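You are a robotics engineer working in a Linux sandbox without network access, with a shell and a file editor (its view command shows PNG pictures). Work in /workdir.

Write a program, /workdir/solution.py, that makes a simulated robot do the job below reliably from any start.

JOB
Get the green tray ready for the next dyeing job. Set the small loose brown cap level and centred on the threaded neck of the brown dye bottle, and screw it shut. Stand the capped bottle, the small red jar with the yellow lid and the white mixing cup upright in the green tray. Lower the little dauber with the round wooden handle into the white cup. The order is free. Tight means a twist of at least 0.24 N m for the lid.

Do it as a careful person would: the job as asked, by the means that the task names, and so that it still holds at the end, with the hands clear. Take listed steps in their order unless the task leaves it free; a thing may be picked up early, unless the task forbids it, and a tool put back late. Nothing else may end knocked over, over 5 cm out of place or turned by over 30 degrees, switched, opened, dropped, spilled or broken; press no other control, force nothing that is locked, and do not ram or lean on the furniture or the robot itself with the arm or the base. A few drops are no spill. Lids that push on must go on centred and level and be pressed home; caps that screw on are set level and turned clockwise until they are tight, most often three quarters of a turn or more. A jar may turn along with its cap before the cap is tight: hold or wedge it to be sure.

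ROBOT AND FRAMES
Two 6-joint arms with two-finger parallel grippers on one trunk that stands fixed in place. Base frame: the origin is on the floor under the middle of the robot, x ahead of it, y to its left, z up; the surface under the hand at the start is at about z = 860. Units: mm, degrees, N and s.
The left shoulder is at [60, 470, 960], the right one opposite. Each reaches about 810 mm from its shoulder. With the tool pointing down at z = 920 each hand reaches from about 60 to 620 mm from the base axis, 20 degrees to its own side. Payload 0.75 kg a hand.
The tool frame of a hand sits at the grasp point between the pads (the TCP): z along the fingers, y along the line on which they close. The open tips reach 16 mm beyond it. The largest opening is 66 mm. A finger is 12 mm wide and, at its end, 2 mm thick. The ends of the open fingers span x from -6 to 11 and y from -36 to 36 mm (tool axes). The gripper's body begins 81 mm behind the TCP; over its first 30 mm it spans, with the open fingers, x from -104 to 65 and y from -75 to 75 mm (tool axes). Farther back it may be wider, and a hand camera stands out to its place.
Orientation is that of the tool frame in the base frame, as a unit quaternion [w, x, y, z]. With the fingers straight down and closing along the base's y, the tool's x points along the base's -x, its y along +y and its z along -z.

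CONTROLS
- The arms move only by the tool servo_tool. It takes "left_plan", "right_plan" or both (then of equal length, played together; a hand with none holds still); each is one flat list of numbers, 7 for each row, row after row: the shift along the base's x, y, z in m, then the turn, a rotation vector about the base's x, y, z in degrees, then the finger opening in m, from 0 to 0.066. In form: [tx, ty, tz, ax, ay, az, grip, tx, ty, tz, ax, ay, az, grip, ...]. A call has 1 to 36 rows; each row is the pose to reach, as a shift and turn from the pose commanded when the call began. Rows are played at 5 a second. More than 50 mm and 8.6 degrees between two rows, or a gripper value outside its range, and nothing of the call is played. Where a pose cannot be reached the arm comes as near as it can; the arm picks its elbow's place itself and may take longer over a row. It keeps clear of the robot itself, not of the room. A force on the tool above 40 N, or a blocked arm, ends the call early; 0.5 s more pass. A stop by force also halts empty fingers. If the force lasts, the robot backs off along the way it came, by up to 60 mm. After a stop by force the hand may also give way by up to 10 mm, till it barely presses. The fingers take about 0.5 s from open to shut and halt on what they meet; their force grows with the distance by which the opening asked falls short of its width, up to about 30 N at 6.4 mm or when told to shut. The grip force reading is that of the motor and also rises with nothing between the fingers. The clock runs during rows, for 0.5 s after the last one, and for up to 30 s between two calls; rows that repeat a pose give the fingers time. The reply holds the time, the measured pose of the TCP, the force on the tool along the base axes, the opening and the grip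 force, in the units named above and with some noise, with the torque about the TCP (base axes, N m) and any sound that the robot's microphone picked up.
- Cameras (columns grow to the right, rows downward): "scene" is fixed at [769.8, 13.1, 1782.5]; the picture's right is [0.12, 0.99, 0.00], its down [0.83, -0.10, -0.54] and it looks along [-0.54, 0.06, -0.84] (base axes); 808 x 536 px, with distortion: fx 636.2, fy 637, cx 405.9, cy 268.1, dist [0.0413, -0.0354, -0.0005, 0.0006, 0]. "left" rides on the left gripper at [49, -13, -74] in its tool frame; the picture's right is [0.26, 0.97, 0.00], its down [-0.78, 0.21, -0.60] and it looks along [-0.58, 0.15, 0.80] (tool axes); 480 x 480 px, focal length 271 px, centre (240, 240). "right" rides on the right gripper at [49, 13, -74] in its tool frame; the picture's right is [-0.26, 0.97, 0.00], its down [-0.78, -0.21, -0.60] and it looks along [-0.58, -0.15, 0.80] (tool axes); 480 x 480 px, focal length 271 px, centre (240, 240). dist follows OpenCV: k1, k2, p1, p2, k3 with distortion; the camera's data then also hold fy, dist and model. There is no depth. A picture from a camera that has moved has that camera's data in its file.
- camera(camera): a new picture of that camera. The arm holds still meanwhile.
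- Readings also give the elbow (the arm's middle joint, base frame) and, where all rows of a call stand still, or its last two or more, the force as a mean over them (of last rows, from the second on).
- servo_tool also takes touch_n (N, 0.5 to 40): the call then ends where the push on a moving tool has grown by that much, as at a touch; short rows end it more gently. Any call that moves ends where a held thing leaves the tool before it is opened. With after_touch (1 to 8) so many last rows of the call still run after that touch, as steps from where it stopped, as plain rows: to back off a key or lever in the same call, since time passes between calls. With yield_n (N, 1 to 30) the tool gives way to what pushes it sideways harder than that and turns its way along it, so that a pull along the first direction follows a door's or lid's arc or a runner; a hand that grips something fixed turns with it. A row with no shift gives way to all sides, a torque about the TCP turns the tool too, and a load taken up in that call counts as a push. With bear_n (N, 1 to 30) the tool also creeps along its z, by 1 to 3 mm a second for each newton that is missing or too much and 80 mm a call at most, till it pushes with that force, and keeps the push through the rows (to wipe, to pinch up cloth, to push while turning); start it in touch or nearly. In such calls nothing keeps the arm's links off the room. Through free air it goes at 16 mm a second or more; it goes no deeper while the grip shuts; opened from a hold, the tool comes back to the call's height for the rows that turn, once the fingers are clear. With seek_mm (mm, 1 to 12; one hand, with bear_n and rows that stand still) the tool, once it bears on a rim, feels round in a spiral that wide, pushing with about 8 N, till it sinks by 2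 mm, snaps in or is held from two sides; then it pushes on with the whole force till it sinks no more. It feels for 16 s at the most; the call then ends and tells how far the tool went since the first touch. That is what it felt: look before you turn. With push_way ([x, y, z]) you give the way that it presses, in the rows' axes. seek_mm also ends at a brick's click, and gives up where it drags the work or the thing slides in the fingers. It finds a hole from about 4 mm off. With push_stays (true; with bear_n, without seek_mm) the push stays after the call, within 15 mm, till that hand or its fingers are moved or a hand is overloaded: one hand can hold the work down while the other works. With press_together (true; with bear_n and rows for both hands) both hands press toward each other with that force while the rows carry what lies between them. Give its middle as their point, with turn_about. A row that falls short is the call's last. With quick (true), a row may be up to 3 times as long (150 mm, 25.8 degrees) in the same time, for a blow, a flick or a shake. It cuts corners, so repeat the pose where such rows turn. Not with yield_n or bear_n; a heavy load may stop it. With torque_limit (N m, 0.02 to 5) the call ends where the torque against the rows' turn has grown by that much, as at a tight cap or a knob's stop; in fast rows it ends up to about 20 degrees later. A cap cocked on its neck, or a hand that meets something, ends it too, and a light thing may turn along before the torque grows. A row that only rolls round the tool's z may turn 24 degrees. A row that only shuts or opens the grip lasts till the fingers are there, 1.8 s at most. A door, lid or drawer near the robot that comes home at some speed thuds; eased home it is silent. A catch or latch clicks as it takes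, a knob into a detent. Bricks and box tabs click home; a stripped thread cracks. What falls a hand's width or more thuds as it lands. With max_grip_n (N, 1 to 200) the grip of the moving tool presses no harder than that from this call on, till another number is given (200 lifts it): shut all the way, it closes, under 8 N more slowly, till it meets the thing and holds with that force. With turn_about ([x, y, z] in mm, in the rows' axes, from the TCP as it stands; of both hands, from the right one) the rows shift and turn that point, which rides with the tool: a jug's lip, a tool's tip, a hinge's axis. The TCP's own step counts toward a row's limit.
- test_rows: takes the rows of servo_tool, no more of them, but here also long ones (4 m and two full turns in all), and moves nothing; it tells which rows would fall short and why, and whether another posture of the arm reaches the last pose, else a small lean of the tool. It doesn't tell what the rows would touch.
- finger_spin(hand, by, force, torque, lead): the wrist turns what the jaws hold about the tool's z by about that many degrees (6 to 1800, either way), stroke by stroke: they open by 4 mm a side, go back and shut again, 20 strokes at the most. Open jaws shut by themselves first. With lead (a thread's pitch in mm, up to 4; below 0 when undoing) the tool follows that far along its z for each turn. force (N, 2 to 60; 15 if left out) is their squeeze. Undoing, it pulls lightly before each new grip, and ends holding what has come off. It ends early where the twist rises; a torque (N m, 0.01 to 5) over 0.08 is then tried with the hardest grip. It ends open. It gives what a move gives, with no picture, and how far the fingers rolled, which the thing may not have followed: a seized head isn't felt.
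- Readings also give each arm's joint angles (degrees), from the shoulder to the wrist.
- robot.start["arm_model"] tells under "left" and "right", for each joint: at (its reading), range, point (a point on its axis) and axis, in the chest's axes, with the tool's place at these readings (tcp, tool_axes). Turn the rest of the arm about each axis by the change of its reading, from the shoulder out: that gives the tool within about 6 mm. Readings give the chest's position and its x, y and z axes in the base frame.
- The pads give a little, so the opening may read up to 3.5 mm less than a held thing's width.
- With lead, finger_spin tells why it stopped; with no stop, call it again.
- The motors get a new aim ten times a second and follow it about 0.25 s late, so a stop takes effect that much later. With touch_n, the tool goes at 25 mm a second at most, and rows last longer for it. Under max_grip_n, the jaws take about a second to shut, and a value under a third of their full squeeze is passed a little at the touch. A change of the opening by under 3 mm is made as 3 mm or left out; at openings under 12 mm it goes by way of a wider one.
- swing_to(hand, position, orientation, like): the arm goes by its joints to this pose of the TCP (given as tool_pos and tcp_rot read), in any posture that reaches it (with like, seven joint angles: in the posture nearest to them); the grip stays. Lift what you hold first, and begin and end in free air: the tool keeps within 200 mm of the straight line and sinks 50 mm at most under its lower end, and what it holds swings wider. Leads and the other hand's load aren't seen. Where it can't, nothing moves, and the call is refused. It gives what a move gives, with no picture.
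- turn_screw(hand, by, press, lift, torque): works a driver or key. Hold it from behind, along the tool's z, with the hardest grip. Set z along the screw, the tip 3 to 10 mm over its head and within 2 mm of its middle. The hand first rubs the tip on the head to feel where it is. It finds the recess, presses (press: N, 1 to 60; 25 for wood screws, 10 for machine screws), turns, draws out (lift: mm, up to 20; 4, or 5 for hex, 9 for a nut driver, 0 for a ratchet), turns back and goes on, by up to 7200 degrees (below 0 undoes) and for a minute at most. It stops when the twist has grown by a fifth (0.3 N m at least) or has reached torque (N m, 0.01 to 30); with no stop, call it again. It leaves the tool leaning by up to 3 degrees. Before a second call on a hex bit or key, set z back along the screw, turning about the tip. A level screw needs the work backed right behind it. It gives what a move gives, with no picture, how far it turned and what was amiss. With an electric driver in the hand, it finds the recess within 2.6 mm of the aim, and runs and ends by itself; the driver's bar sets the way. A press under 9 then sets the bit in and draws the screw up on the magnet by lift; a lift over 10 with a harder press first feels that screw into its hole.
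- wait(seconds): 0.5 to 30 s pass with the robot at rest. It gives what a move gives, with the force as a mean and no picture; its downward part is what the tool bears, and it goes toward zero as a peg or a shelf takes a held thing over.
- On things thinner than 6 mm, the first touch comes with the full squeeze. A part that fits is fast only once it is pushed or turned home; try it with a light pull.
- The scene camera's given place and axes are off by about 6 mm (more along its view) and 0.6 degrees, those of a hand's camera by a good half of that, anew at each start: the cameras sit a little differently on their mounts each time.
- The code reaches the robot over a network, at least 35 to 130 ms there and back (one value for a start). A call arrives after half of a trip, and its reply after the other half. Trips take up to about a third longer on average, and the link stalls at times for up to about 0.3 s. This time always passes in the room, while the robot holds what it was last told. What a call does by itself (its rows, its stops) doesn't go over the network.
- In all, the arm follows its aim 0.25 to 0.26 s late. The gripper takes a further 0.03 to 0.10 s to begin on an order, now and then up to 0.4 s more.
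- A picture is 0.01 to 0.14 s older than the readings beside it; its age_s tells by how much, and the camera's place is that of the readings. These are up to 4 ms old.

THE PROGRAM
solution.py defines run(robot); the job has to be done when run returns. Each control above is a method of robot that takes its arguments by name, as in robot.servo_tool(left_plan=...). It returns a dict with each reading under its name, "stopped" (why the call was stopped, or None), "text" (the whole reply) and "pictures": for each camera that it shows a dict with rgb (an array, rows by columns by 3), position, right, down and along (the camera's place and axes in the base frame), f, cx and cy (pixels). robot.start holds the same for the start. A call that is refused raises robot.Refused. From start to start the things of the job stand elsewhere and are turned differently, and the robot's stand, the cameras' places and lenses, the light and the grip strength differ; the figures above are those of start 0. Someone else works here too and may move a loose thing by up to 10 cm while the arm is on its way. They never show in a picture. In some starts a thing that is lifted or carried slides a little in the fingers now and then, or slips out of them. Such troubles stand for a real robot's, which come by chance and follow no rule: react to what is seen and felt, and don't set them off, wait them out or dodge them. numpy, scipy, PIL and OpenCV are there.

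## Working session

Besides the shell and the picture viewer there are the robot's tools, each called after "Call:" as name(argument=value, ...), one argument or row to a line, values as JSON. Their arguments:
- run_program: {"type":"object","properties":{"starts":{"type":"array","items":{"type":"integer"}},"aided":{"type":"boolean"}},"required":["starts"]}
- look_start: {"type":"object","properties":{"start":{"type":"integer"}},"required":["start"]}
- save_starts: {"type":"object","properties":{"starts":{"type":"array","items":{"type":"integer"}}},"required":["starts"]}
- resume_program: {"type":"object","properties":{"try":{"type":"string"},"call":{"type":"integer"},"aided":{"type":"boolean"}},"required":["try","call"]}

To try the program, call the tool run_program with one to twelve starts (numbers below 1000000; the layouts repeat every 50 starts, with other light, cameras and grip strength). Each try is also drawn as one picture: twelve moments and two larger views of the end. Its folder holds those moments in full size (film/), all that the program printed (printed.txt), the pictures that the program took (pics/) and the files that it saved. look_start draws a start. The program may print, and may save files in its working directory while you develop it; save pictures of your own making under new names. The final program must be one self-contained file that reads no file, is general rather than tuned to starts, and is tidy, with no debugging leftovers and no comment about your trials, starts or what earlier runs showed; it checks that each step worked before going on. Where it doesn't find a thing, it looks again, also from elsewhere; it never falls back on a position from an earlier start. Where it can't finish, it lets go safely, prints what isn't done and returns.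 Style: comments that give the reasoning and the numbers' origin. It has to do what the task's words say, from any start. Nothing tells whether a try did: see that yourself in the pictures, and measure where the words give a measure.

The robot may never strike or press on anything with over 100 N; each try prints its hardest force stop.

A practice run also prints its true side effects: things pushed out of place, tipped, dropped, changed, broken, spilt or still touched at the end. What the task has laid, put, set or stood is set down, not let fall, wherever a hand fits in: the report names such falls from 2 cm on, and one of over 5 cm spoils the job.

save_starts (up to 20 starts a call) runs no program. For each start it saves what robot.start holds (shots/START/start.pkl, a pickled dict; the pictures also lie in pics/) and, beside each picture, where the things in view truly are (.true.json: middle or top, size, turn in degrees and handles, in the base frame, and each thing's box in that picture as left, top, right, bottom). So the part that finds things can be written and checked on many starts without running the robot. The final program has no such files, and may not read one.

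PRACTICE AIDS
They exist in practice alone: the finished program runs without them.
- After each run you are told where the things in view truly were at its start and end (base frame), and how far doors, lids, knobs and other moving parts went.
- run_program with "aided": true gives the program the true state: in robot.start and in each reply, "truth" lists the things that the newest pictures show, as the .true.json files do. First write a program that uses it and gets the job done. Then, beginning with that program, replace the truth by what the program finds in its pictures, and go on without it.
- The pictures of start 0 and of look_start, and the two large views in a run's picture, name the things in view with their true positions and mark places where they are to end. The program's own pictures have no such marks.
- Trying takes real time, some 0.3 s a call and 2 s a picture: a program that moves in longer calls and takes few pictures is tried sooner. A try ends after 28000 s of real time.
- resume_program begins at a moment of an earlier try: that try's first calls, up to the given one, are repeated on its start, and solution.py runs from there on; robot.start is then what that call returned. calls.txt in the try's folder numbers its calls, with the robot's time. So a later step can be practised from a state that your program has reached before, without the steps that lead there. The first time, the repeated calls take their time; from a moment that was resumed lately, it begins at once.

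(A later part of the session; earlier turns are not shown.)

View /workdir/dev/m0.png

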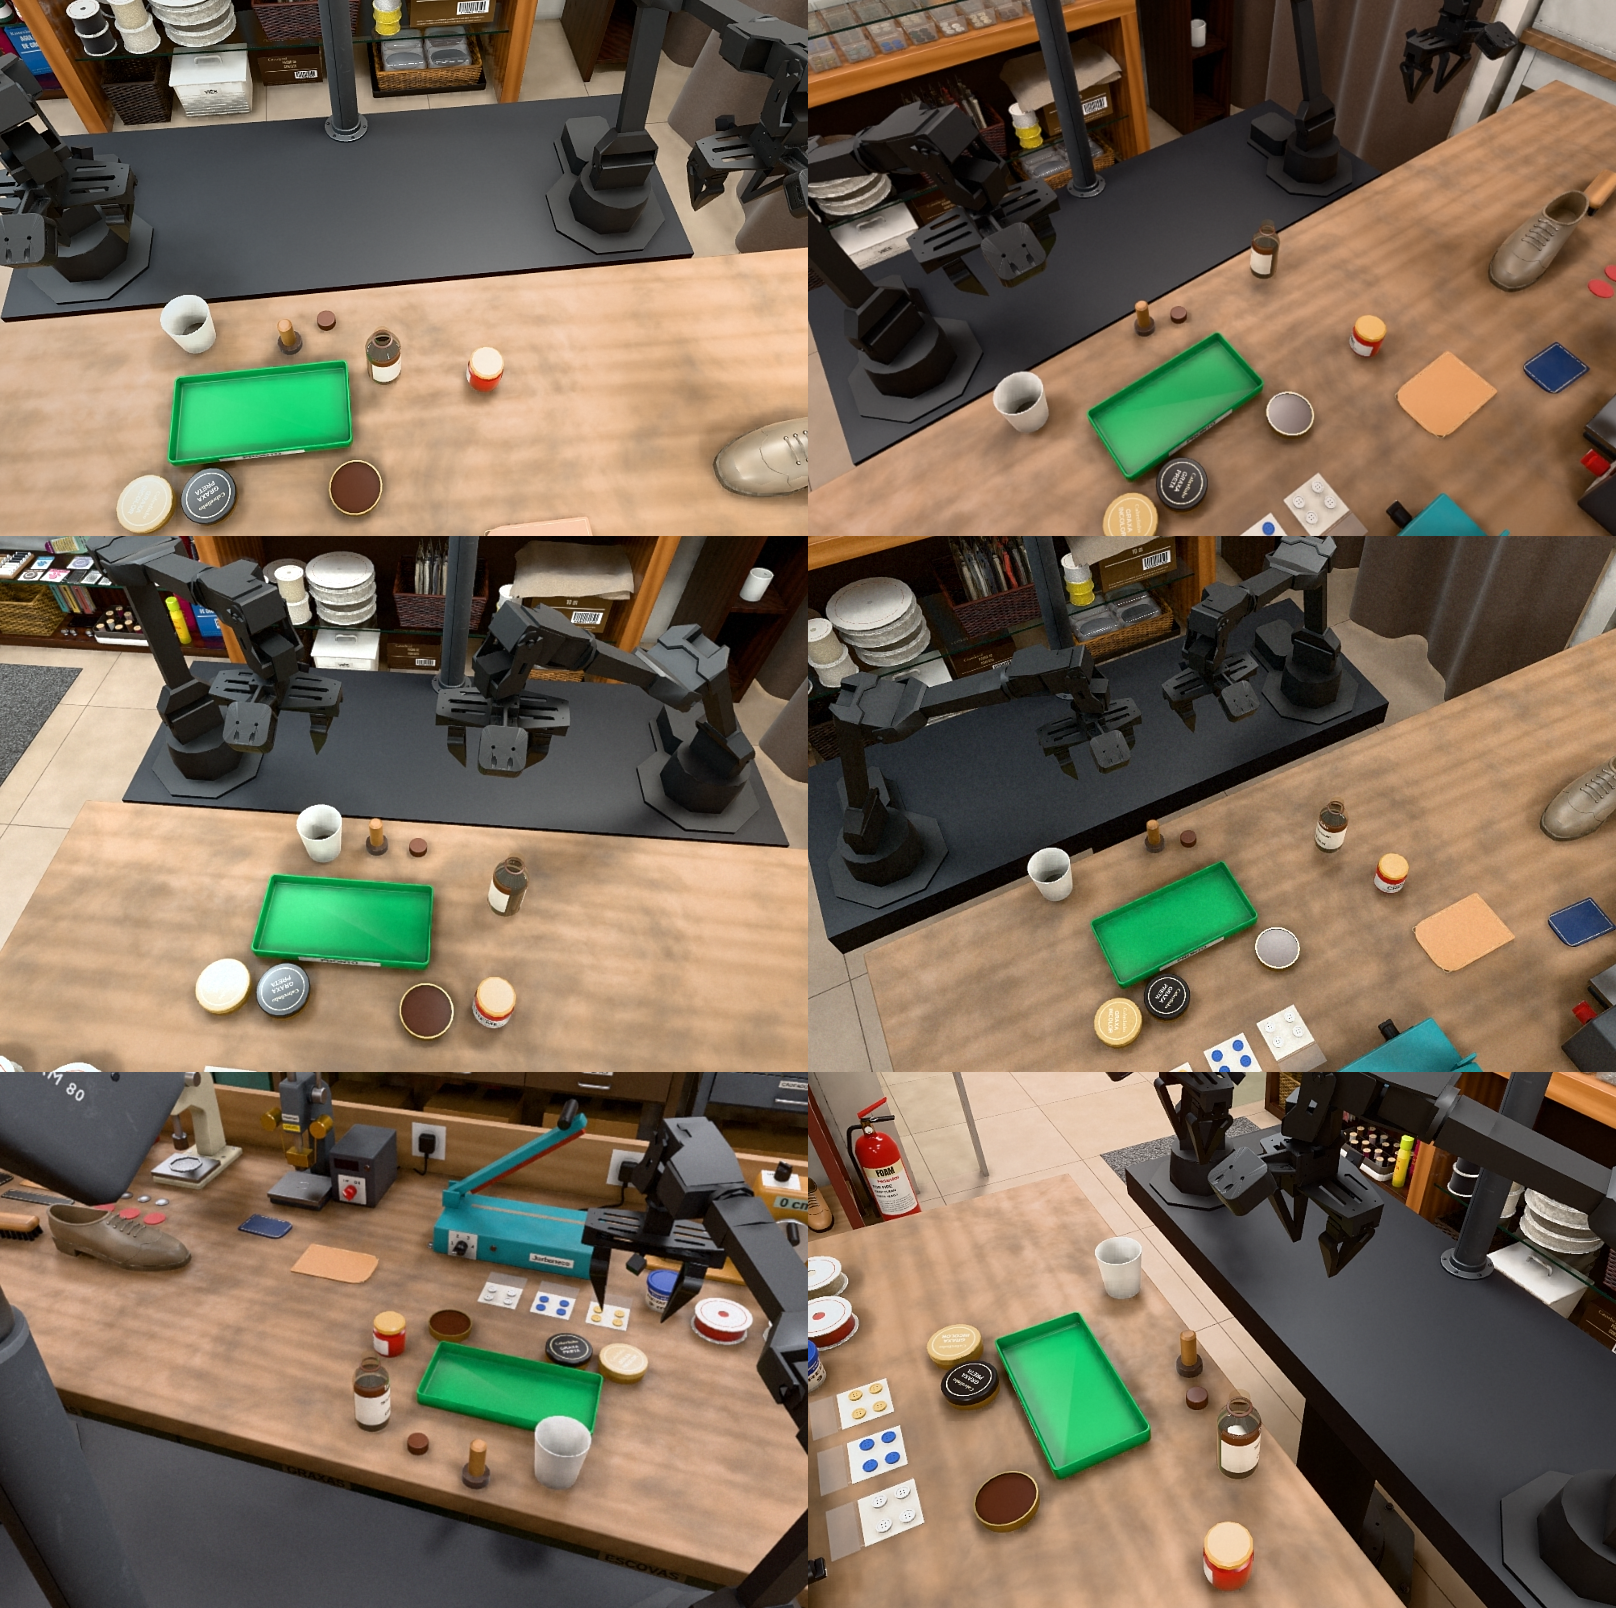

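View /workdir/dev/m6.png

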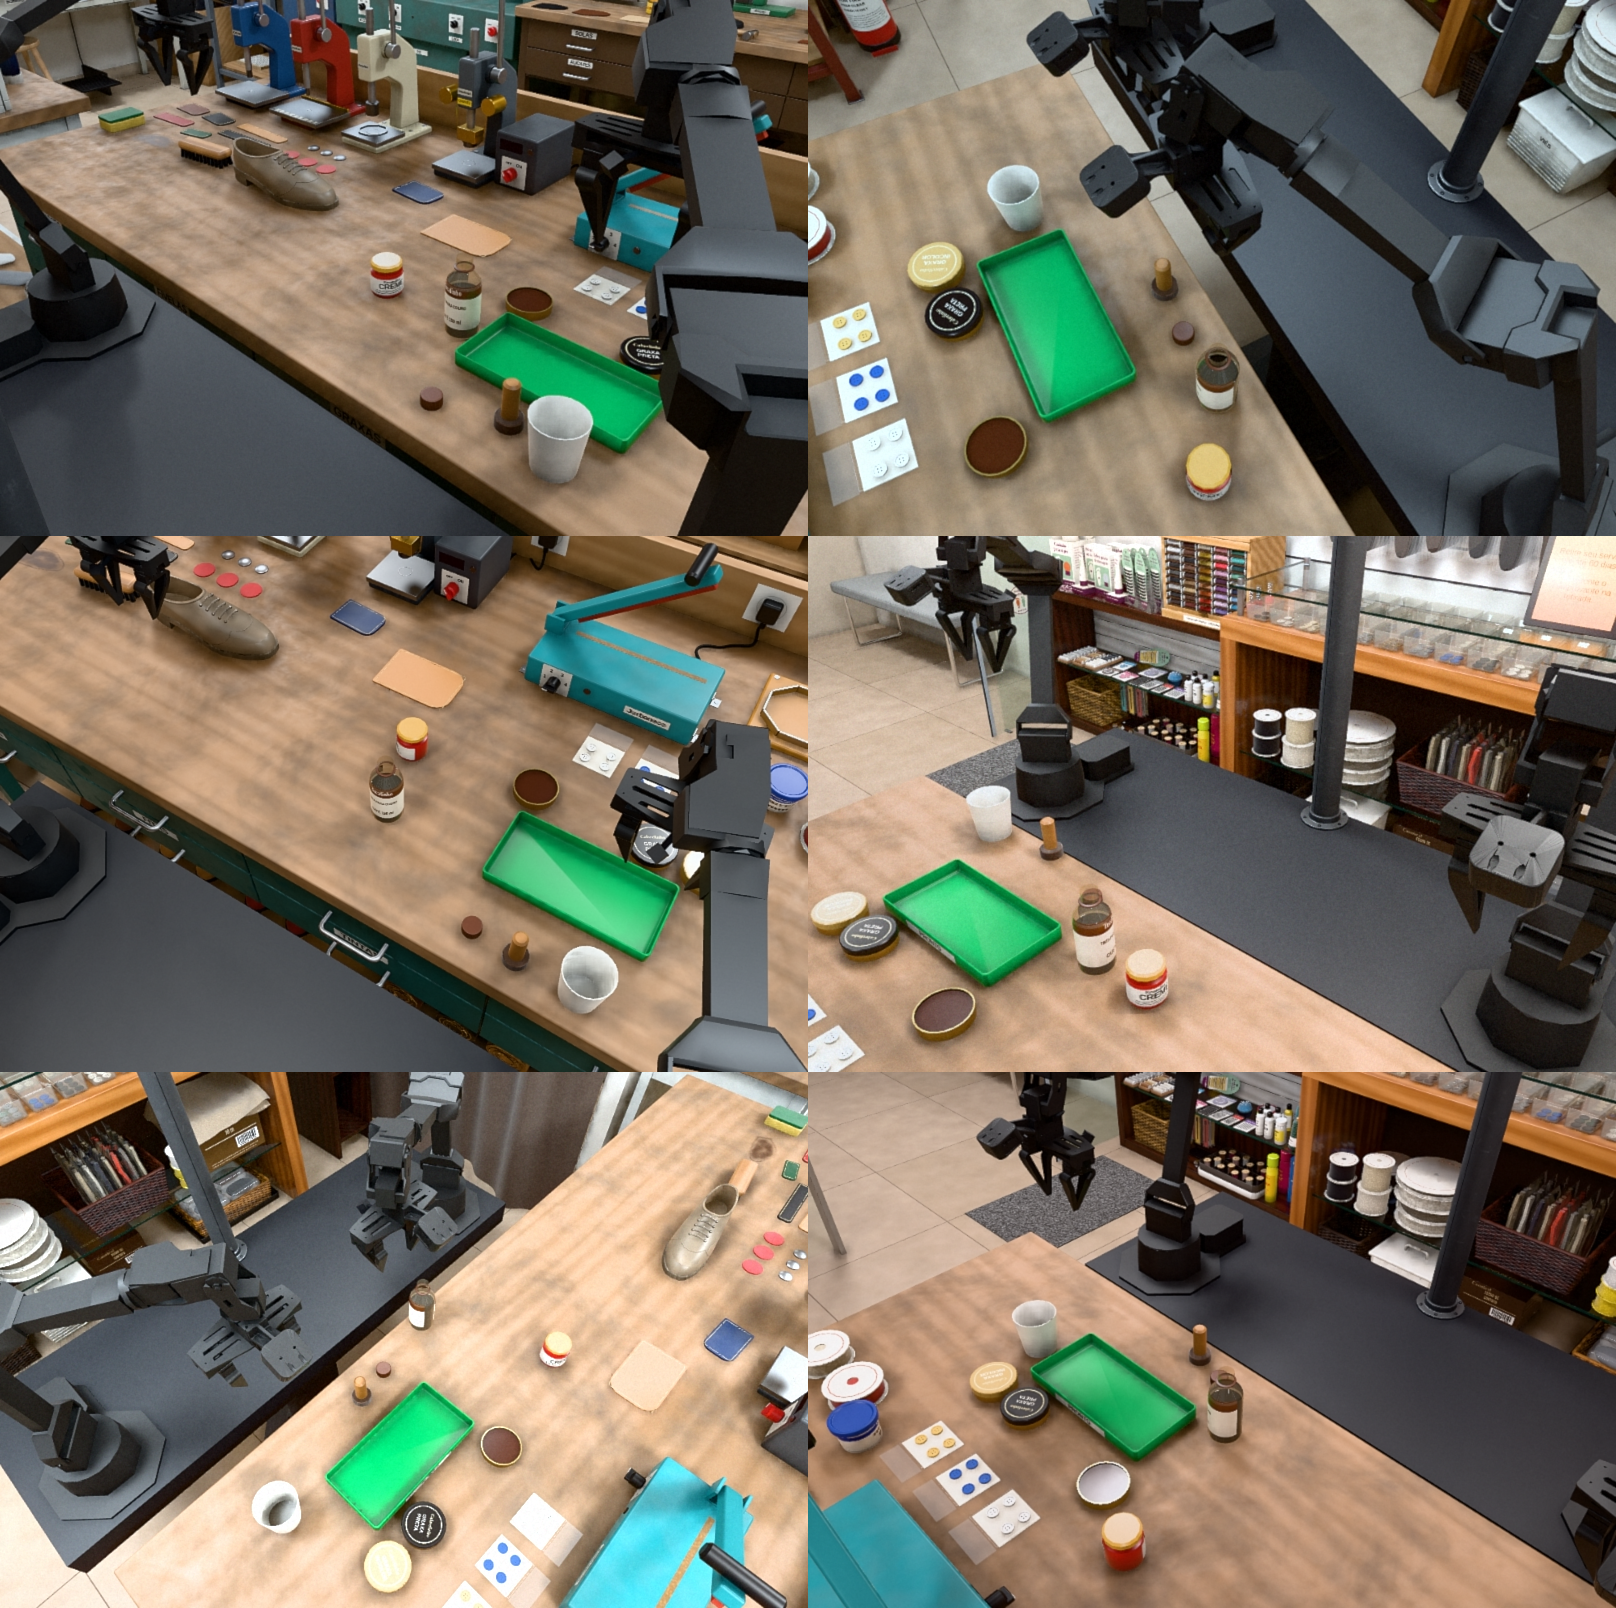

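```bash
cd /workdir; cat > solution.py <<'E'
import numpy as np, pickle, os, sys, time
from scipy.spatial.transform import Rotation as Rot
LOG=[]
def Rq(q): return Rot.from_quat([q[1],q[2],q[3],q[0]]).as_matrix()
SH={'left':np.array([60,470.]),'right':np.array([60,-470.])}
def orient(h,p,tilt=0,roll=0):
    d=np.array(p[:2])-SH[h]; az=np.degrees(np.arctan2(d[1],d[0]))
    return Rot.from_euler('z',az,degrees=True).as_matrix()@Rot.from_euler('y',-tilt,degrees=True).as_matrix()@np.diag([-1,1,-1.])@Rot.from_euler('z',roll,degrees=True).as_matrix()
def run(robot):
    print(os.getcwd(), sys.path, os.path.exists('/workdir/dev'))
    print([m for m in dir(robot) if not m.startswith('_')])
    st={'r':robot.start}
    LOG.append(('start',None,robot.start))
    def move(h,p,R,g=66,hold=1):
        r=st['r']; p0=np.array(r[h+'_tool_pos']); R0=Rq(r[h+'_tcp_rot'])
        d=np.array(p)-p0; w=Rot.from_matrix(R@R0.T).as_rotvec(degrees=True)
        n=int(max(1,np.ceil(np.linalg.norm(d)/30),np.ceil(np.linalg.norm(w)/7)))
        rows=[]
        for i in list(range(1,n+1))+[n]*hold:
            rows+=list(d*i/n/1000)+list(w*i/n)+[g/1000]
        r=robot.servo_tool(**{h+'_plan':[float(x) for x in rows]})
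        st['r']=r
        e=np.array(r[h+'_tool_pos'])-p; ew=Rot.from_matrix(Rq(r[h+'_tcp_rot'])@R.T).as_rotvec(degrees=True)
        print(h,np.round(p),'err',e.round(1),ew.round(1),'F',r[h+'_ft_force'],r[h+'_moment'],r['stopped'],list(r.get('pictures',{})),r['time_s'])
        return r
    first=True
    for h,poses in (('right',[(300,-200,1100,0,0),(330,-160,1050,0,0),(260,-59,1020,0,0),(260,-59,960,0,0),(300,-250,1000,0,0),(380,-300,1000,0,40),(380,-300,1000,0,-40),(400,-200,1000,20,0),(450,-150,1050,30,0),(300,-300,1150,0,0)]),
                    ('left',[(300,200,1100,0,0),(330,100,1080,0,0),(300,40,1060,0,0),(350,50,1060,25,0),(380,179,1000,0,0),(270,170,1000,50,0),(270,170,960,70,0),(300,300,1150,0,0)])):
        for x,y,z,t,ro in poses:
            p=np.array([x,y,z],float); R=orient(h,p,t,ro)
            r=move(h,p,R)
            if first: print(r['text'], r.keys())
            r=move(h,p,R)
            c=robot.camera(camera=h)
            if first: print(c['text'], c.keys()); first=False
            LOG.append((h,r,c))
    LOG.append(('scene',None,robot.camera(camera='scene')))
    pickle.dump(LOG,open('log.pkl','wb'))
E
```

```text
(no output)
```

Call:
run_program(
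  starts=[0],
  aided=true,
)

```text
start 0: the program ran to its end; ended at 56 s after 55 calls; force stops 0; side effects: none; picture: runs/002_start0/film.png
truly, at the start (base frame, mm): leather dye bottle middle [355.0, 27.0, 924.0], turned -163.0 degrees; finished work tray top [405.0, -159.0, 863.0], turned 90.0 degrees; shoe cream jar middle [382.0, 179.0, 890.0], turned -92.0 degrees; mixing cup middle [264.0, -266.0, 898.0], turned 52.0 degrees; polish dauber middle [293.0, -118.0, 895.0], turned -147.0 degrees; finished work tray middle [405.0, -159.0, 872.0], turned 90.0 degrees; polish tin middle [520.0, -314.0, 872.0], turned -25.0 degrees; polish tin middle [520.0, -229.0, 872.0], turned -61.0 degrees; lid middle [260.0, -59.0, 868.0], turned 90.0 degrees; dusty shoe middle [551.0, 620.0, 902.0], turned -86.0 degrees; buckle drawer middle [385.0, 535.0, 740.0], slid to 0.0 (shut 0.0, open 336.0)
truly, at the end (base frame, mm): leather dye bottle middle [355.0, 27.0, 924.0], turned -163.0 degrees; finished work tray top [405.0, -159.0, 863.0], turned 90.0 degrees; shoe cream jar middle [382.0, 179.0, 890.0], turned -92.0 degrees; mixing cup middle [264.0, -266.0, 898.0], turned 52.0 degrees; polish dauber middle [293.0, -118.0, 895.0], turned -147.0 degrees; finished work tray middle [405.0, -159.0, 872.0], turned 90.0 degrees; polish tin middle [520.0, -314.0, 872.0], turned -25.0 degrees; polish tin middle [520.0, -229.0, 872.0], turned -61.0 degrees; lid middle [260.0, -59.0, 868.0], turned 90.0 degrees
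truly, parts that move: buckle drawer slides from 0 (shut) to 336 (open) mm: 0 at the start, 0 to 0 on the way, 0 at the end; brush drawer slides from 0 (shut) to 336 (open) mm: 0 at the start, 0 to 0 on the way, 0 at the end; polish drawer slides from 0 (shut) to 336 (open) mm: 0 at the start, 0 to 0 on the way, 0 at the end; sealer timer dial turns from 0 (shut) to 180 (open) degrees: 0 at the start, 0 to 0 on the way, 0 at the end; sealer arm turns from 0 (shut) to 38 (open) degrees: -0 at the start, -0 to -0 on the way, -0 at the end
] F [0.4, -1.0, 3.5] [-0.15, 0.34, -0.01] None [] 24.2
right [ 400. -200. 1000.] err [0.5 1.4 1. ] [-0.  -0.6 -0.3] F [-2.5, -1.5, 2.1] [-0.11, -0.03, 0.05] None [] 25.2
right [ 450. -150. 1050.] err [-1.2 -4.7 -6.2] [-0.5  1.   0.2] F [-13.3, -10.5, -5.5] [-0.2, 0.17, 0.05] None [] 26.7
right [ 450. -150. 1050.] err [ 0.4  0.9 -1.3] [-0.  -0.2  0.3] F [-12.8, -10.7, -5.6] [-0.13, 0.35, 0.01] None [] 27.7
right [ 300. -300. 1150.] err [ 5.3  8.1 -4.3] [-0.6  0.8 -0.1] F [1.2, 1.6, -7.7] [0.25, -0.22, 0.03] None [] 30.2
right [ 300. -300. 1150.] err [1.2 0.2 4.9] [ 0.4 -0.6 -0.1] F [10.4, 8.9, 8.7] [0.18, -0.06, -0.04] None [] 31.2
left [ 300.  200. 1100.] err [-0.8  4.5 -2.5] [0.5 0.2 0.3] F [-9.9, 12.7, -8.8] [0.22, 0.28, 0.09] None [] 34.1
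left [ 300.  200. 1100.] err [ 0.2 -0.8 -0.8] [-0.2 -0.1 -0.2] F [-9.9, 10.8, -8.8] [0.35, 0.2, 0.03] None [] 35.2
left [ 330.  100. 1080.] err [ 1.1 -2.1 -0.7] [-0.2 -0.3  0.1] F [-13.8, 19.0, -12.6] [-0.33, -0.21, -0.06] None [] 36.9
left [ 330.  100. 1080.] err [ 0.4 -1.4 -0.5] [ 0.1 -0.1 -0.1] F [-12.1, 18.6, -12.8] [-0.31, -0.25, 0.02] None [] 37.9
left [ 300.   40. 1060.] err [1.6 1.9 0.8] [-0.3  0.2  0.2] F [-12.7, 24.2, -13.5] [-0.31, -0.28, 0.02] None [] 39.4
left [ 300.   40. 1060.] err [-0.4 -0.8 -0.3] [ 0.   0.3 -0.2] F [-12.2, 23.8, -13.3] [-0.4, -0.11, -0.04] None [] 40.4
left [ 350.   50. 1060.] err [ -1.2  -3.8 -13.2] [ 1.4  0.5 -0.4] F [11.8, -18.9, 6.3] [0.32, 0.24, -0.05] None [] 42.1
left [ 350.   50. 1060.] err [ 0.2 -0.5 -3.6] [0.4 0.4 0.1] F [3.6, -7.5, -3.0] [-0.3, -0.29, 0.03] None [] 43.1
left [ 380.  179. 1000.] err [ 0.2  0.5 21.9] [-1.7 -2.2  0.1] F [2.9, -2.9, 4.3] [-0.28, -0.28, 0.03] None [] 45.0
left [ 380.  179. 1000.] err [-1.9  2.   1.8] [0.  0.  0.2] F [1.8, -1.2, 5.8] [0.21, 0.2, 0.02] None [] 46.0
left [ 270.  170. 1000.] err [  0.7   0.5 -10. ] [ 1.4  0.9 -0.1] F [6.8, -12.1, 1.7] [0.37, 0.22, -0.03] None [] 48.5
left [ 270.  170. 1000.] err [ 0.3  0.9 -1. ] [ 0.1  0.1 -0. ] F [7.2, -8.4, 0.3] [0.36, 0.32, -0.01] None [] 49.5
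left [270. 170. 960.] err [-0.9 -1.8 10.2] [-1.2 -1.  -0.3] F [-0.6, -2.3, 8.9] [0.33, 0.27, 0.05] None [] 51.0
left [270. 170. 960.] err [ 0.  -0.6  1.8] [-0.4  0.   0.5] F [1.4, 0.1, 5.1] [-0.29, -0.22, -0.07] None [] 52.0
left [ 300.  300. 1150.] err [-1.2  0.8 -6.2] [ 0.3  0.9 -0.3] F [-10.5, 6.6, -12.0] [-0.31, -0.29, 0.01] None [] 55.2
left [ 300.  300. 1150.] err [ 0.2  0.6 -0.3] [-0.1  0.   0. ] F [-9.8, 6.7, -12.2] [-0.3, -0.26, -0.01] None [] 56.2
```

```bash
cd /workdir; ls runs/002_start0 runs/002_start0/pics | head -30; head -c 5500 runs/002_start0/printed.txt; head -5 runs/002_start0/calls.txt | cut -c1-300
```

```text
runs/002_start0:
calls.txt
film
film.png
log.pkl
pics
printed.txt
solution.py

runs/002_start0/pics:
000_left.json
000_left.png
000_right.json
000_right.png
000_scene.json
000_scene.png
003_right.json
003_right.png
007_right.json
007_right.png
010_right.json
010_right.png
014_right.json
014_right.png
017_right.json
017_right.png
021_right.json
021_right.png
025_right.json
025_right.png
['Refused', 'start']
right [ 300. -200. 1100.] err [-2.2 -2.3  4.5] [ 0.5  0.2 -0.5] F [-1.4, -2.2, 3.7] [-0.25, 0.25, -0.04] None [] 2.2
time_s: 2.2
left_tool_pos: [300.2, 470.3, 1157.3]
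left_tcp_rot: [-0.004, 0.001, 1.0, 0.0]
left_ft_force: [-0.7, -1.5, 0.0]
left_moment: [0.08, -0.28, 0.02]
left_width: 66.0
left_grasp_force: 0.2
left_joint angles: [-0.1, -19.3, 0.0, 90.9, 0.0, 108.9, -0.3]
left_elbow: [17.1, 469.9, 1263.1]
right_tool_pos: [297.8, -202.3, 1104.5]
right_tcp_rot: [0.0, -0.406, 0.914, 0.005]
right_ft_force: [-1.4, -2.2, 3.7]
right_moment: [-0.25, 0.25, -0.04]
right_width: 66.0
right_grasp_force: 0.1
right_joint angles: [48.0, 0.3, 0.0, 81.2, 0.6, 98.4, 0.2]
right_elbow: [100.8, -424.9, 1260.1]
right joints allow a turn about the tool's z of: [170.0, -170.0]
chest position: [-0.1, -0.0, 960.0]
chest axes: [[1.0, 0.0, 0.0], [0.0, 1.0, 0.0], [0.0, 0.0, 1.0]] dict_keys(['stopped', 'text', 'time_s', 'left_tool_pos', 'left_tcp_rot', 'left_ft_force', 'left_moment', 'left_width', 'left_grasp_force', 'left_joint angles', 'left_elbow', 'right_tool_pos', 'right_tcp_rot', 'right_ft_force', 'right_moment', 'right_width', 'right_grasp_force', 'right_joint angles', 'right_elbow', "right joints allow a turn about the tool's z of", 'chest position', 'chest axes', 'truth', 'pictures'])
right [ 300. -200. 1100.] err [0.1 1.2 0.4] [0.4 0.  0.3] F [1.2, 1.0, 8.1] [-0.16, 0.29, -0.05] None [] 3.2
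taken dict_keys(['stopped', 'text', 'taken', 'truth', 'pictures'])
right [ 330. -160. 1050.] err [-2.8 -2.6 -5.2] [-0.6  0.5  0.1] F [-9.8, -12.1, -6.0] [-0.18, 0.31, 0.04] None [] 4.8
right [ 330. -160. 1050.] err [ 1.   1.2 -0.5] [ 0.1 -0.2  0.1] F [-11.5, -12.8, -7.9] [0.2, -0.29, 0.01] None [] 5.8
right [ 260.  -59. 1020.] err [ 1.1 -3.4 -1. ] [-0.3  0.1 -0.4] F [-7.9, -16.9, -5.4] [-0.24, 0.22, 0.02] None [] 7.7
right [ 260.  -59. 1020.] err [ 1.3  1.8 -0.9] [ 0.1 -0.1 -0. ] F [-7.7, -17.8, -7.0] [0.27, -0.06, -0.05] None [] 8.7
right [260. -59. 960.] err [1.5 2.8 4.8] [ 0.7 -0.4  0.1] F [1.4, 2.3, 6.8] [-0.24, 0.24, -0.06] None [] 9.9
right [260. -59. 960.] err [-0.1  0.  -1. ] [-0.1 -0.1  0.2] F [-0.3, -1.4, 4.5] [0.04, -0.01, 0.02] None [] 10.9
right [ 300. -250. 1000.] err [ 0.   2.7 -8.4] [-0.6  0.6 -0.1] F [10.1, 10.5, 0.1] [0.12, -0.33, -0.04] None [] 13.2
right [ 300. -250. 1000.] err [-1.2 -1.4 -1.7] [-0.4  0.6 -0.2] F [5.9, 5.6, -3.2] [0.0, -0.18, -0.03] None [] 14.3
right [ 380. -300. 1000.] err [-2.8 -2.   8.7] [-0.5 -1.2  0.7] F [-12.5, -7.0, -5.4] [0.17, -0.3, 0.05] None [] 16.8
right [ 380. -300. 1000.] err [-1.1 -0.7  0.5] [-0.5  0.  -0. ] F [-11.8, -5.9, -2.8] [-0.27, 0.2, 0.05] None [] 17.8
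right [ 380. -300. 1000.] err [ 1.3  0.2 -0.6] [ 0.4  1.1 -0.7] F [-10.0, -4.6, -3.4] [0.03, -0.21, -0.04] None [] 21.1
right [ 380. -300. 1000.] err [ 2.2  1.  -0.4] [-0.1  0.5  0.1] F [4.4, 1.8, 3.2] [-0.01, 0.33, -0.07] None [] 22.1
right [ 400. -200. 1000.] err [-1.3 -0.9  2.1] [-0.5 -0.4  0.1] F [0.4, -1.0, 3.5] [-0.15, 0.34, -0.01] None [] 24.2
right [ 400. -200. 1000.] err [0.5 1.4 1. ] [-0.  -0.6 -0.3] F [-2.5, -1.5, 2.1] [-0.11, -0.03, 0.05] None [] 25.2
right [ 450. -150. 1050.] err [-1.2 -4.7 -6.2] [-0.5  1.   0.2] F [-13.3, -10.5, -5.5] [-0.2, 0.17, 0.05] None [] 26.7
right [ 450. -150. 1050.] err [ 0.4  0.9 -1.3] [-0.  -0.2  0.3] F [-12.8, -10.7, -5.6] [-0.13, 0.35, 0.01] None [] 27.7
right [ 300. -300. 1150.] err [ 5.3  8.1 -4.3] [-0.6  0.8 -0.1] F [1.2, 1.6, -7.7] [0.25, -0.22, 0.03] None [] 30.2
right [ 300. -300. 1150.] err [1.2 0.2 4.9] [ 0.4 -0.6 -0.1] F [10.4, 8.9, 8.7] [0.18, -0.06, -0.04] None [] 31.2
left [ 300.  200. 1100.] err [-0.8  4.5 -2.5] [0.5 0.2 0.3] F [-9.9, 12.7, -8.8] [0.22, 0.28, 0.09] None [] 34.1
left [ 300.  200. 1100.] err [ 0.2 -0.8 -0.8] [-0.2 -0.1 -0.2] F [-9.9, 10.8, -8.8] [0.35, 0.2, 0.03] None [] 35.2
left [ 330.  100. 1080.] err [ 1.1 -2.1 -0.7] [-0.2 -0.3  0.1] F [-13.8, 19.0, -12.6] [-0.33, -0.21, -0.06] None [] 36.9
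left [ 330.  100. 1080.] err [ 0.4 -1.4 -0.5] [ 0.1 -0.1 -0.1] F [-12.1, 18.6, -12.8] [-0.31, -0.25, 0.02] None [] 37.9
left [ 300.   40. 1060.] err [1.6 1.9 0.8] [-0.3  0.2  0.2] F [-12.7, 24.2, -13.5] [-0.31, -0.28, 0.02] None [] 39.4
left [ 300.   40. 1060.] err [-0.4 -0.8 -0.3] [ 0.   0.3 -0.2] F [-12.2, 23.8, -13.3] [-0.4, -0.11, -0.04] None [] 40.4
left [ 350.   50. 1060.] err [ -1.2  -3.8 -13.2] [ 1.4  0.5 -0.4] F [11.8, -18.9, 6.3] [0.32, 0.24, -0.05] None [] 42.1
left [ 350.   50. 1060.] err [ 0.2 -0.5 -3.6] [0.4 0.4 0.1] F [3.6, -7.5, -3.0] [-0.3, -0.29, 0.03] None [] 43.1
left [ 380.  179. 1000.] err [ 0.2  0.5 21.9] [-1.7 -2.2  0.1] F [2.9, -2.9, 4.3] [-0.28, -0.28, 0.03] None [] 45.0
left [ 380.  179. 1000.] err [-1.9  2.   1.8] [0.  0.  0.2] F [1.8, -1.2, 5.8] [0.21, 0.2, 0.02] None [] 46.0
left [ 270.  170. 1000.] err [  0.7   0.5 -10. ] [ 1.4  0.9 -0.1] F [6.8, -12.1, 1.7] [0.37, 0.22, -0.03] None [] 48.5
left [ 270.  170. 1000.] err [ 0.3  0.9 -1. ] [ 0.1  0.1 -0. ] F [7.2, -8.4, 0.3] [0.36, 0.32, -0.01] None [] 49.5
left [270. 170. 960.] err [-0.9 -1.8 10.2] [-1.2 -1.  -0.3] F [-0.6, -2.3, 8.9] [0.33, 0.27, 0.05]1 2.2 s servo_tool
2 3.2 s servo_tool
3 3.4 s camera
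4 4.8 s servo_tool
5 5.8 s servo_tool
```

```bash
cd /workdir; cat > dev/mont.py <<'E'
import sys,glob
from PIL import Image, ImageDraw
def mont(files,out,cols=4,size=400,labels=None):
    ims=[Image.open(f).convert('RGB') if isinstance(f,str) else Image.fromarray(f) for f in files]
    rows=(len(ims)+cols-1)//cols
    h=max(int(size*i.size[1]/i.size[0]) for i in ims)
    W=Image.new('RGB',(cols*size,rows*h))
    for k,i in enumerate(ims):
        i=i.resize((size,int(size*i.size[1]/i.size[0])),Image.LANCZOS)
        t=labels[k] if labels else (files[k].split('/')[-1][:-4] if isinstance(files[k],str) else str(k))
        d=ImageDraw.Draw(i); d.rectangle([0,0,6*len(t)+4,12],fill=(0,0,0)); d.text((2,0),t,fill=(255,255,0))
        W.paste(i,((k%cols)*size,(k//cols)*h))
    W.save(out)
if __name__=='__main__':
    mont(sys.argv[3:],'/workdir/dev/v.png',int(sys.argv[1]),int(sys.argv[2]))
E
python3 dev/mont.py 4 400 $(ls runs/002_start0/pics/*.png | grep -v 000_ | grep -v scene | sed -n '1,6p;8,9p;11,18p')
```

```text
(no output)
```

View /workdir/dev/v.png

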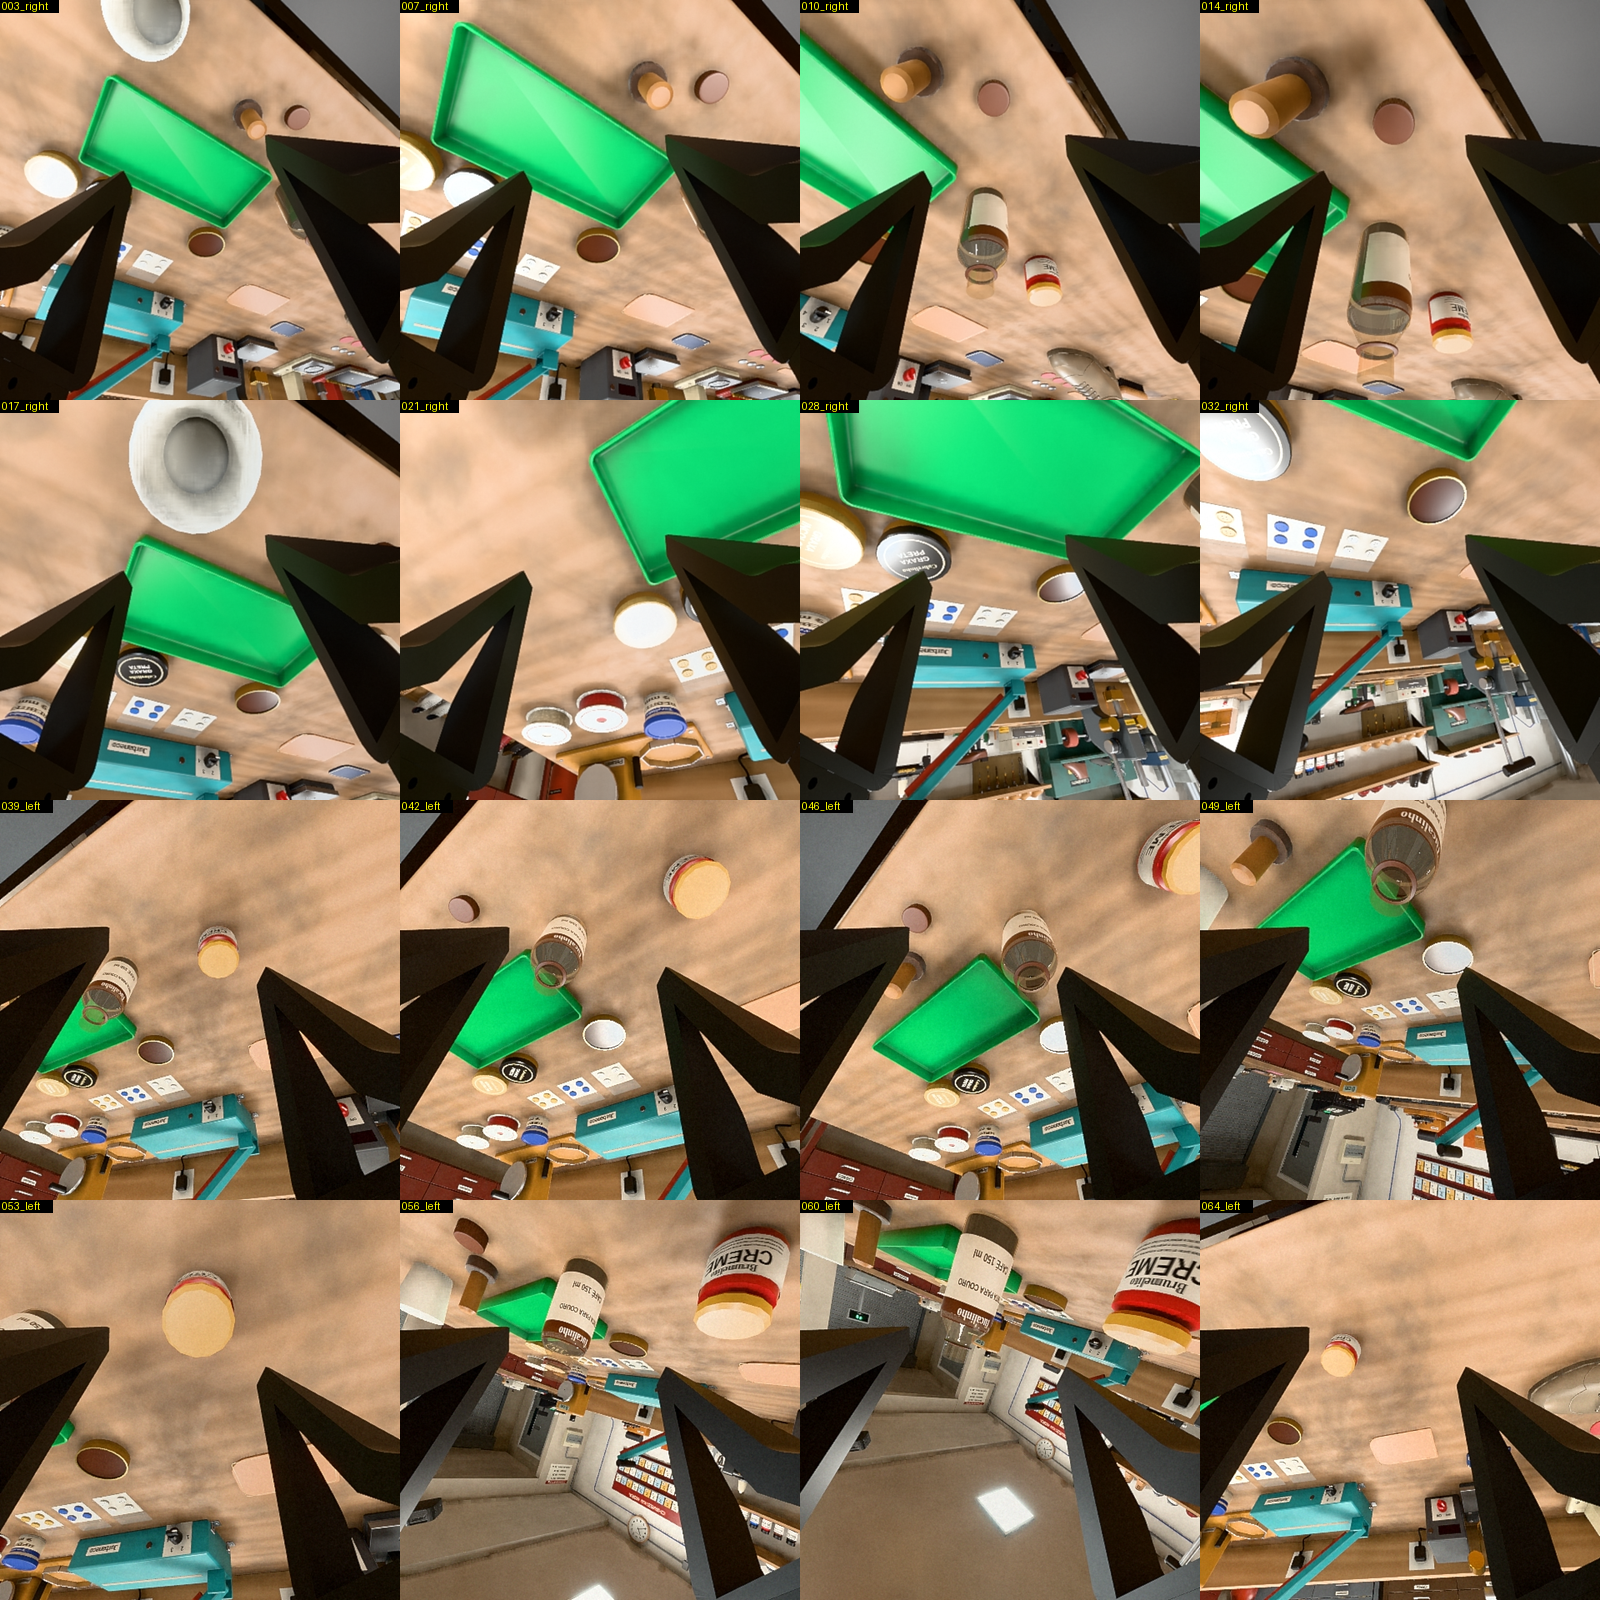

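```bash
cd /workdir; python3 - <<'E'
import pickle,numpy as np
L=pickle.load(open('runs/002_start0/log.pkl','rb'))
h,r,c=L[3]
print(c['truth'] if not isinstance(c['truth'],dict) else c['truth'].keys())
print({k:v for k,v in c['pictures'][h].items() if k!='rgb'})
from PIL import Image
a=Image.fromarray(L[4][2]['pictures']['right']['rgb']).crop((130,240,370,480)).resize((720,720),Image.LANCZOS)
b=Image.fromarray(L[14][2]['pictures']['left']['rgb']).crop((140,0,340,200)).resize((720,720),Image.LANCZOS)
W=Image.new('RGB',(1440,720));W.paste(a,(0,0));W.paste(b,(720,0));W.save('dev/v.png')
E
```

```text
[{'name': 'leather dye bottle', 'centre': [355.0, 27.0, 924.0], 'size': [52.0, 52.0, 128.0], 'yaw': -163.0, 'tilt': 0, 'foot_top_z': [860.0, 988.0]}, {'name': 'finished work tray', 'top': [405.0, -159.0, 863.0], 'size': [244.0, 114.0], 'yaw': 90.0}, {'name': 'shoe cream jar', 'centre': [382.0, 179.0, 890.0], 'size': [52.0, 49.0, 60.0], 'yaw': -92.0, 'tilt': 0, 'foot_top_z': [860.0, 920.0]}, {'name': 'mixing cup', 'centre': [264.0, -266.0, 898.0], 'size': [72.0, 70.0, 75.0], 'yaw': 52.0, 'tilt': 0, 'foot_top_z': [860.0, 935.0]}, {'name': 'polish dauber', 'centre': [293.0, -118.0, 895.0], 'size': [38.0, 38.0, 70.0], 'yaw': -147.0, 'tilt': 0, 'foot_top_z': [860.0, 930.0]}, {'name': 'lid', 'centre': [260.0, -59.0, 868.0], 'size': [30.0, 30.0, 16.0], 'yaw': 90.0, 'tilt': 0, 'foot_top_z': [860.0, 876.0]}, {'name': 'finished work tray', 'centre': [405.0, -159.0, 872.0], 'size': [260.0, 130.0, 25.0], 'yaw': 90.0, 'tilt': 0, 'foot_top_z': [860.0, 885.0]}, {'name': 'open polish tin', 'centre': [530.0, -29.0, 867.0], 'size': [74.0, 70.0, 14.0], 'yaw': -90.0, 'tilt': 0, 'foot_top_z': [860.0, 874.0]}, {'name': 'polish drawer', 'centre': [385.0, 66.0, 740.0], 'handles': [[184.0, 66.0, 743.0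]], 'moves': 'slides', 'axis': [-1.0, 0.0, 0.0], 'now': 0.0, 'shut_open': [0.0, 336.0]}, {'name': 'polish tin', 'centre': [520.0, -229.0, 872.0], 'size': [74.0, 74.0, 24.0], 'yaw': -61.0, 'tilt': 0, 'foot_top_z': [860.0, 884.0]}, {'name': 'polish tin', 'centre': [520.0, -314.0, 872.0], 'size': [74.0, 74.0, 24.0], 'yaw': -25.0, 'tilt': 0, 'foot_top_z': [860.0, 884.0]}, {'name': 'dusty shoe', 'centre': [551.0, 620.0, 902.0], 'size': [280.0, 95.0, 84.0], 'yaw': -86.0, 'tilt': 0, 'foot_top_z': [860.0, 944.0]}, {'name': 'buckle drawer', 'centre': [385.0, 535.0, 740.0], 'handles': [[184.0, 534.0, 743.0]], 'moves': 'slides', 'axis': [-1.0, 0.0, 0.0], 'now': 0.0, 'shut_open': [0.0, 336.0]}]
{'position': array([ 227.6,  -95.9, 1093.1]), 'right': array([-0.7554,  0.6553, -0.0011]), 'down': array([0.5243, 0.6054, 0.5989]), 'along': array([ 0.393 ,  0.4519, -0.8009]), 'f': 271.2, 'cx': 240.0, 'cy': 240.0, 'age_s': 0.017}
```

View /workdir/dev/v.png

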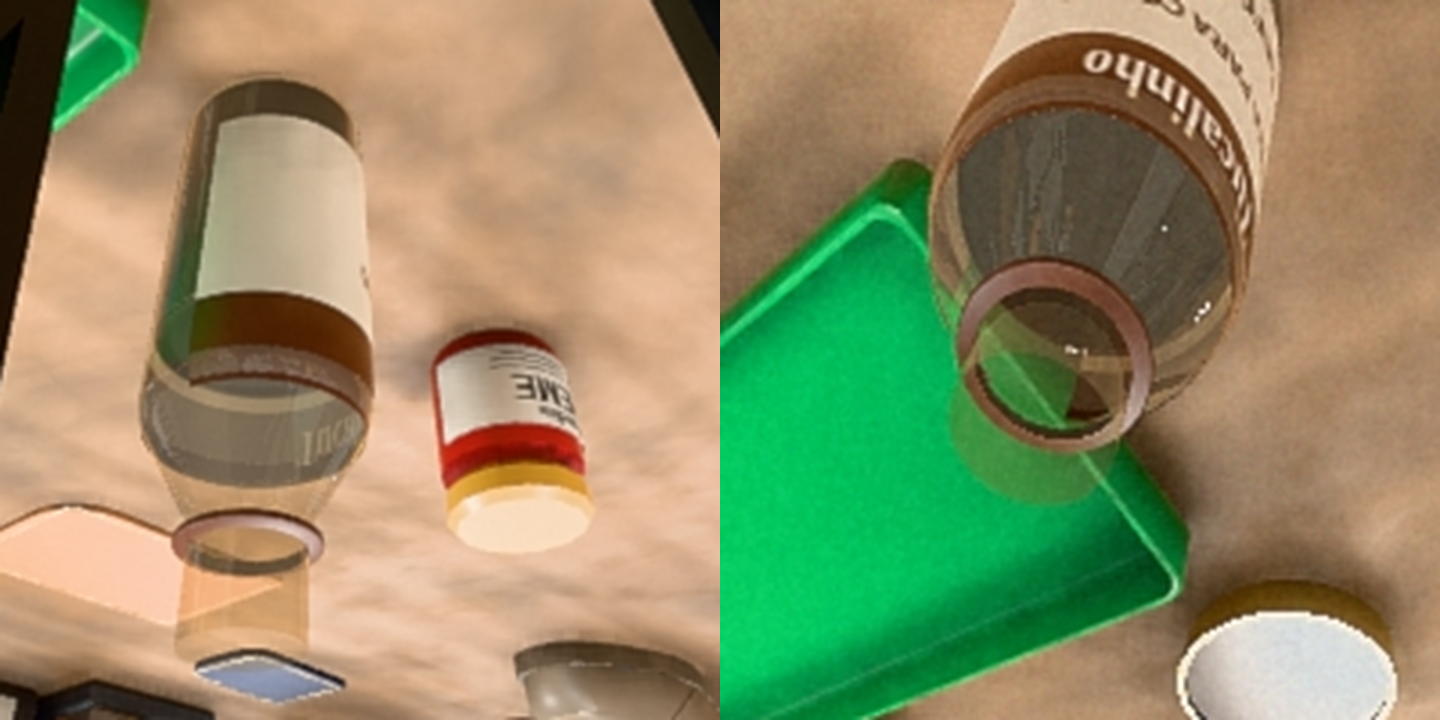

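```bash
cd /workdir; cat > solution.py <<'E'
import numpy as np, pickle, os, sys, time
from scipy.spatial.transform import Rotation as Rot
LOG=[]
def Rq(q): return Rot.from_quat([q[1],q[2],q[3],q[0]]).as_matrix()
SH={'left':np.array([60,470.]),'right':np.array([60,-470.])}
def orient(h,p,tilt=0,roll=0):
    d=np.array(p[:2])-SH[h]; az=np.degrees(np.arctan2(d[1],d[0]))
    return Rot.from_euler('z',az,degrees=True).as_matrix()@Rot.from_euler('y',-tilt,degrees=True).as_matrix()@np.diag([-1,1,-1.])@Rot.from_euler('z',roll,degrees=True).as_matrix()
def run(robot):
    st={'r':robot.start}
    LOG.append(('start',None,robot.start))
    tr=robot.start['truth']
    tray=np.array([t for t in tr if t['name']=='finished work tray' and 'centre' in t][0]['centre'])
    def move(h,p,R,g=66,hold=1):
        r=st['r']; p0=np.array(r[h+'_tool_pos']); R0=Rq(r[h+'_tcp_rot'])
        d=np.array(p)-p0; w=Rot.from_matrix(R@R0.T).as_rotvec(degrees=True)
        n=int(max(1,np.ceil(np.linalg.norm(d)/35),np.ceil(np.linalg.norm(w)/8)))
        rows=[]
        for i in list(range(1,n+1))+[n]*hold:
            rows+=list(d*i/n/1000)+list(w*i/n)+[g/1000]
        r=robot.servo_tool(**{h+'_plan':[float(x) for x in rows]})
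        st['r']=r
        if r['stopped']: print(r['stopped'])
        return r
    rng=np.random.default_rng(int(abs(tray[1])))
    def park(h):
        p=np.array([300,SH[h][1]*0.9,1130.]); move(h,p,orient(h,p))
    park('left');park('right')
    for h in ('right','left'):
        n=0;tries=0
        while n<26 and tries<200000:
            tries+=1
            s=np.sign(SH[h][1])
            p=np.array([rng.uniform(200,520),rng.uniform(-400,400),rng.uniform(1040,1200)])
            t=rng.choice([0,0,rng.uniform(-15,30),rng.uniform(20,60)]); ro=rng.choice([0,rng.uniform(-70,70)])
            R=orient(h,p,t,ro)
            w=p-200*R[:,2]; D=np.linalg.norm(w-np.r_[SH[h],960]); 
            if D>585 or D<330: continue
            c=p+R@np.array([49,-13*s,-74]); al=R@np.array([-.58,.15*s,.8]); dn=R@np.array([-.78,.21*s,-.6]); rt=np.cross(dn,al)
            P=tray+np.array([[a*65,b*130,13] for a in(-1,1) for b in(-1,1)])-c
            u=240+271*(P@rt)/(P@al); v=240+271*(P@dn)/(P@al)
            ok=(u>15)&(u<465)&(v>15)&(v<450)&((v<170)|((u>150)&(u<330)))
            if ok.sum()<(4 if tries%1000<900 and tries<100000 else 3): continue
            r=move(h,p,R); 
            c=robot.camera(camera=h); LOG.append((h,r,c)); n+=1
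        print(h,n,tries)
        park(h)
    LOG.append(('scene',None,robot.camera(camera='scene')))
    pickle.dump(LOG,open('log.pkl','wb'))
E
python3 - <<'E'
import pickle
from PIL import Image
L=pickle.load(open('/workdir/runs/002_start0/log.pkl','rb'))
a=Image.fromarray(L[7][2]['pictures']['right']['rgb'])
b=Image.fromarray(L[8][2]['pictures']['right']['rgb']).crop((0,0,200,200)).resize((600,600),Image.LANCZOS)
c=Image.fromarray(L[5][2]['pictures']['right']['rgb']).crop((130,0,350,220)).resize((600,600),Image.LANCZOS)
d=Image.fromarray(L[4][2]['pictures']['right']['rgb']).crop((20,30,290,300)).resize((600,600),Image.LANCZOS)
W=Image.new('RGB',(1800,600));W.paste(b,(0,0));W.paste(c,(600,0));W.paste(d,(1200,0));W.save('/workdir/dev/v.png')
E
```

```text
(no output)
```

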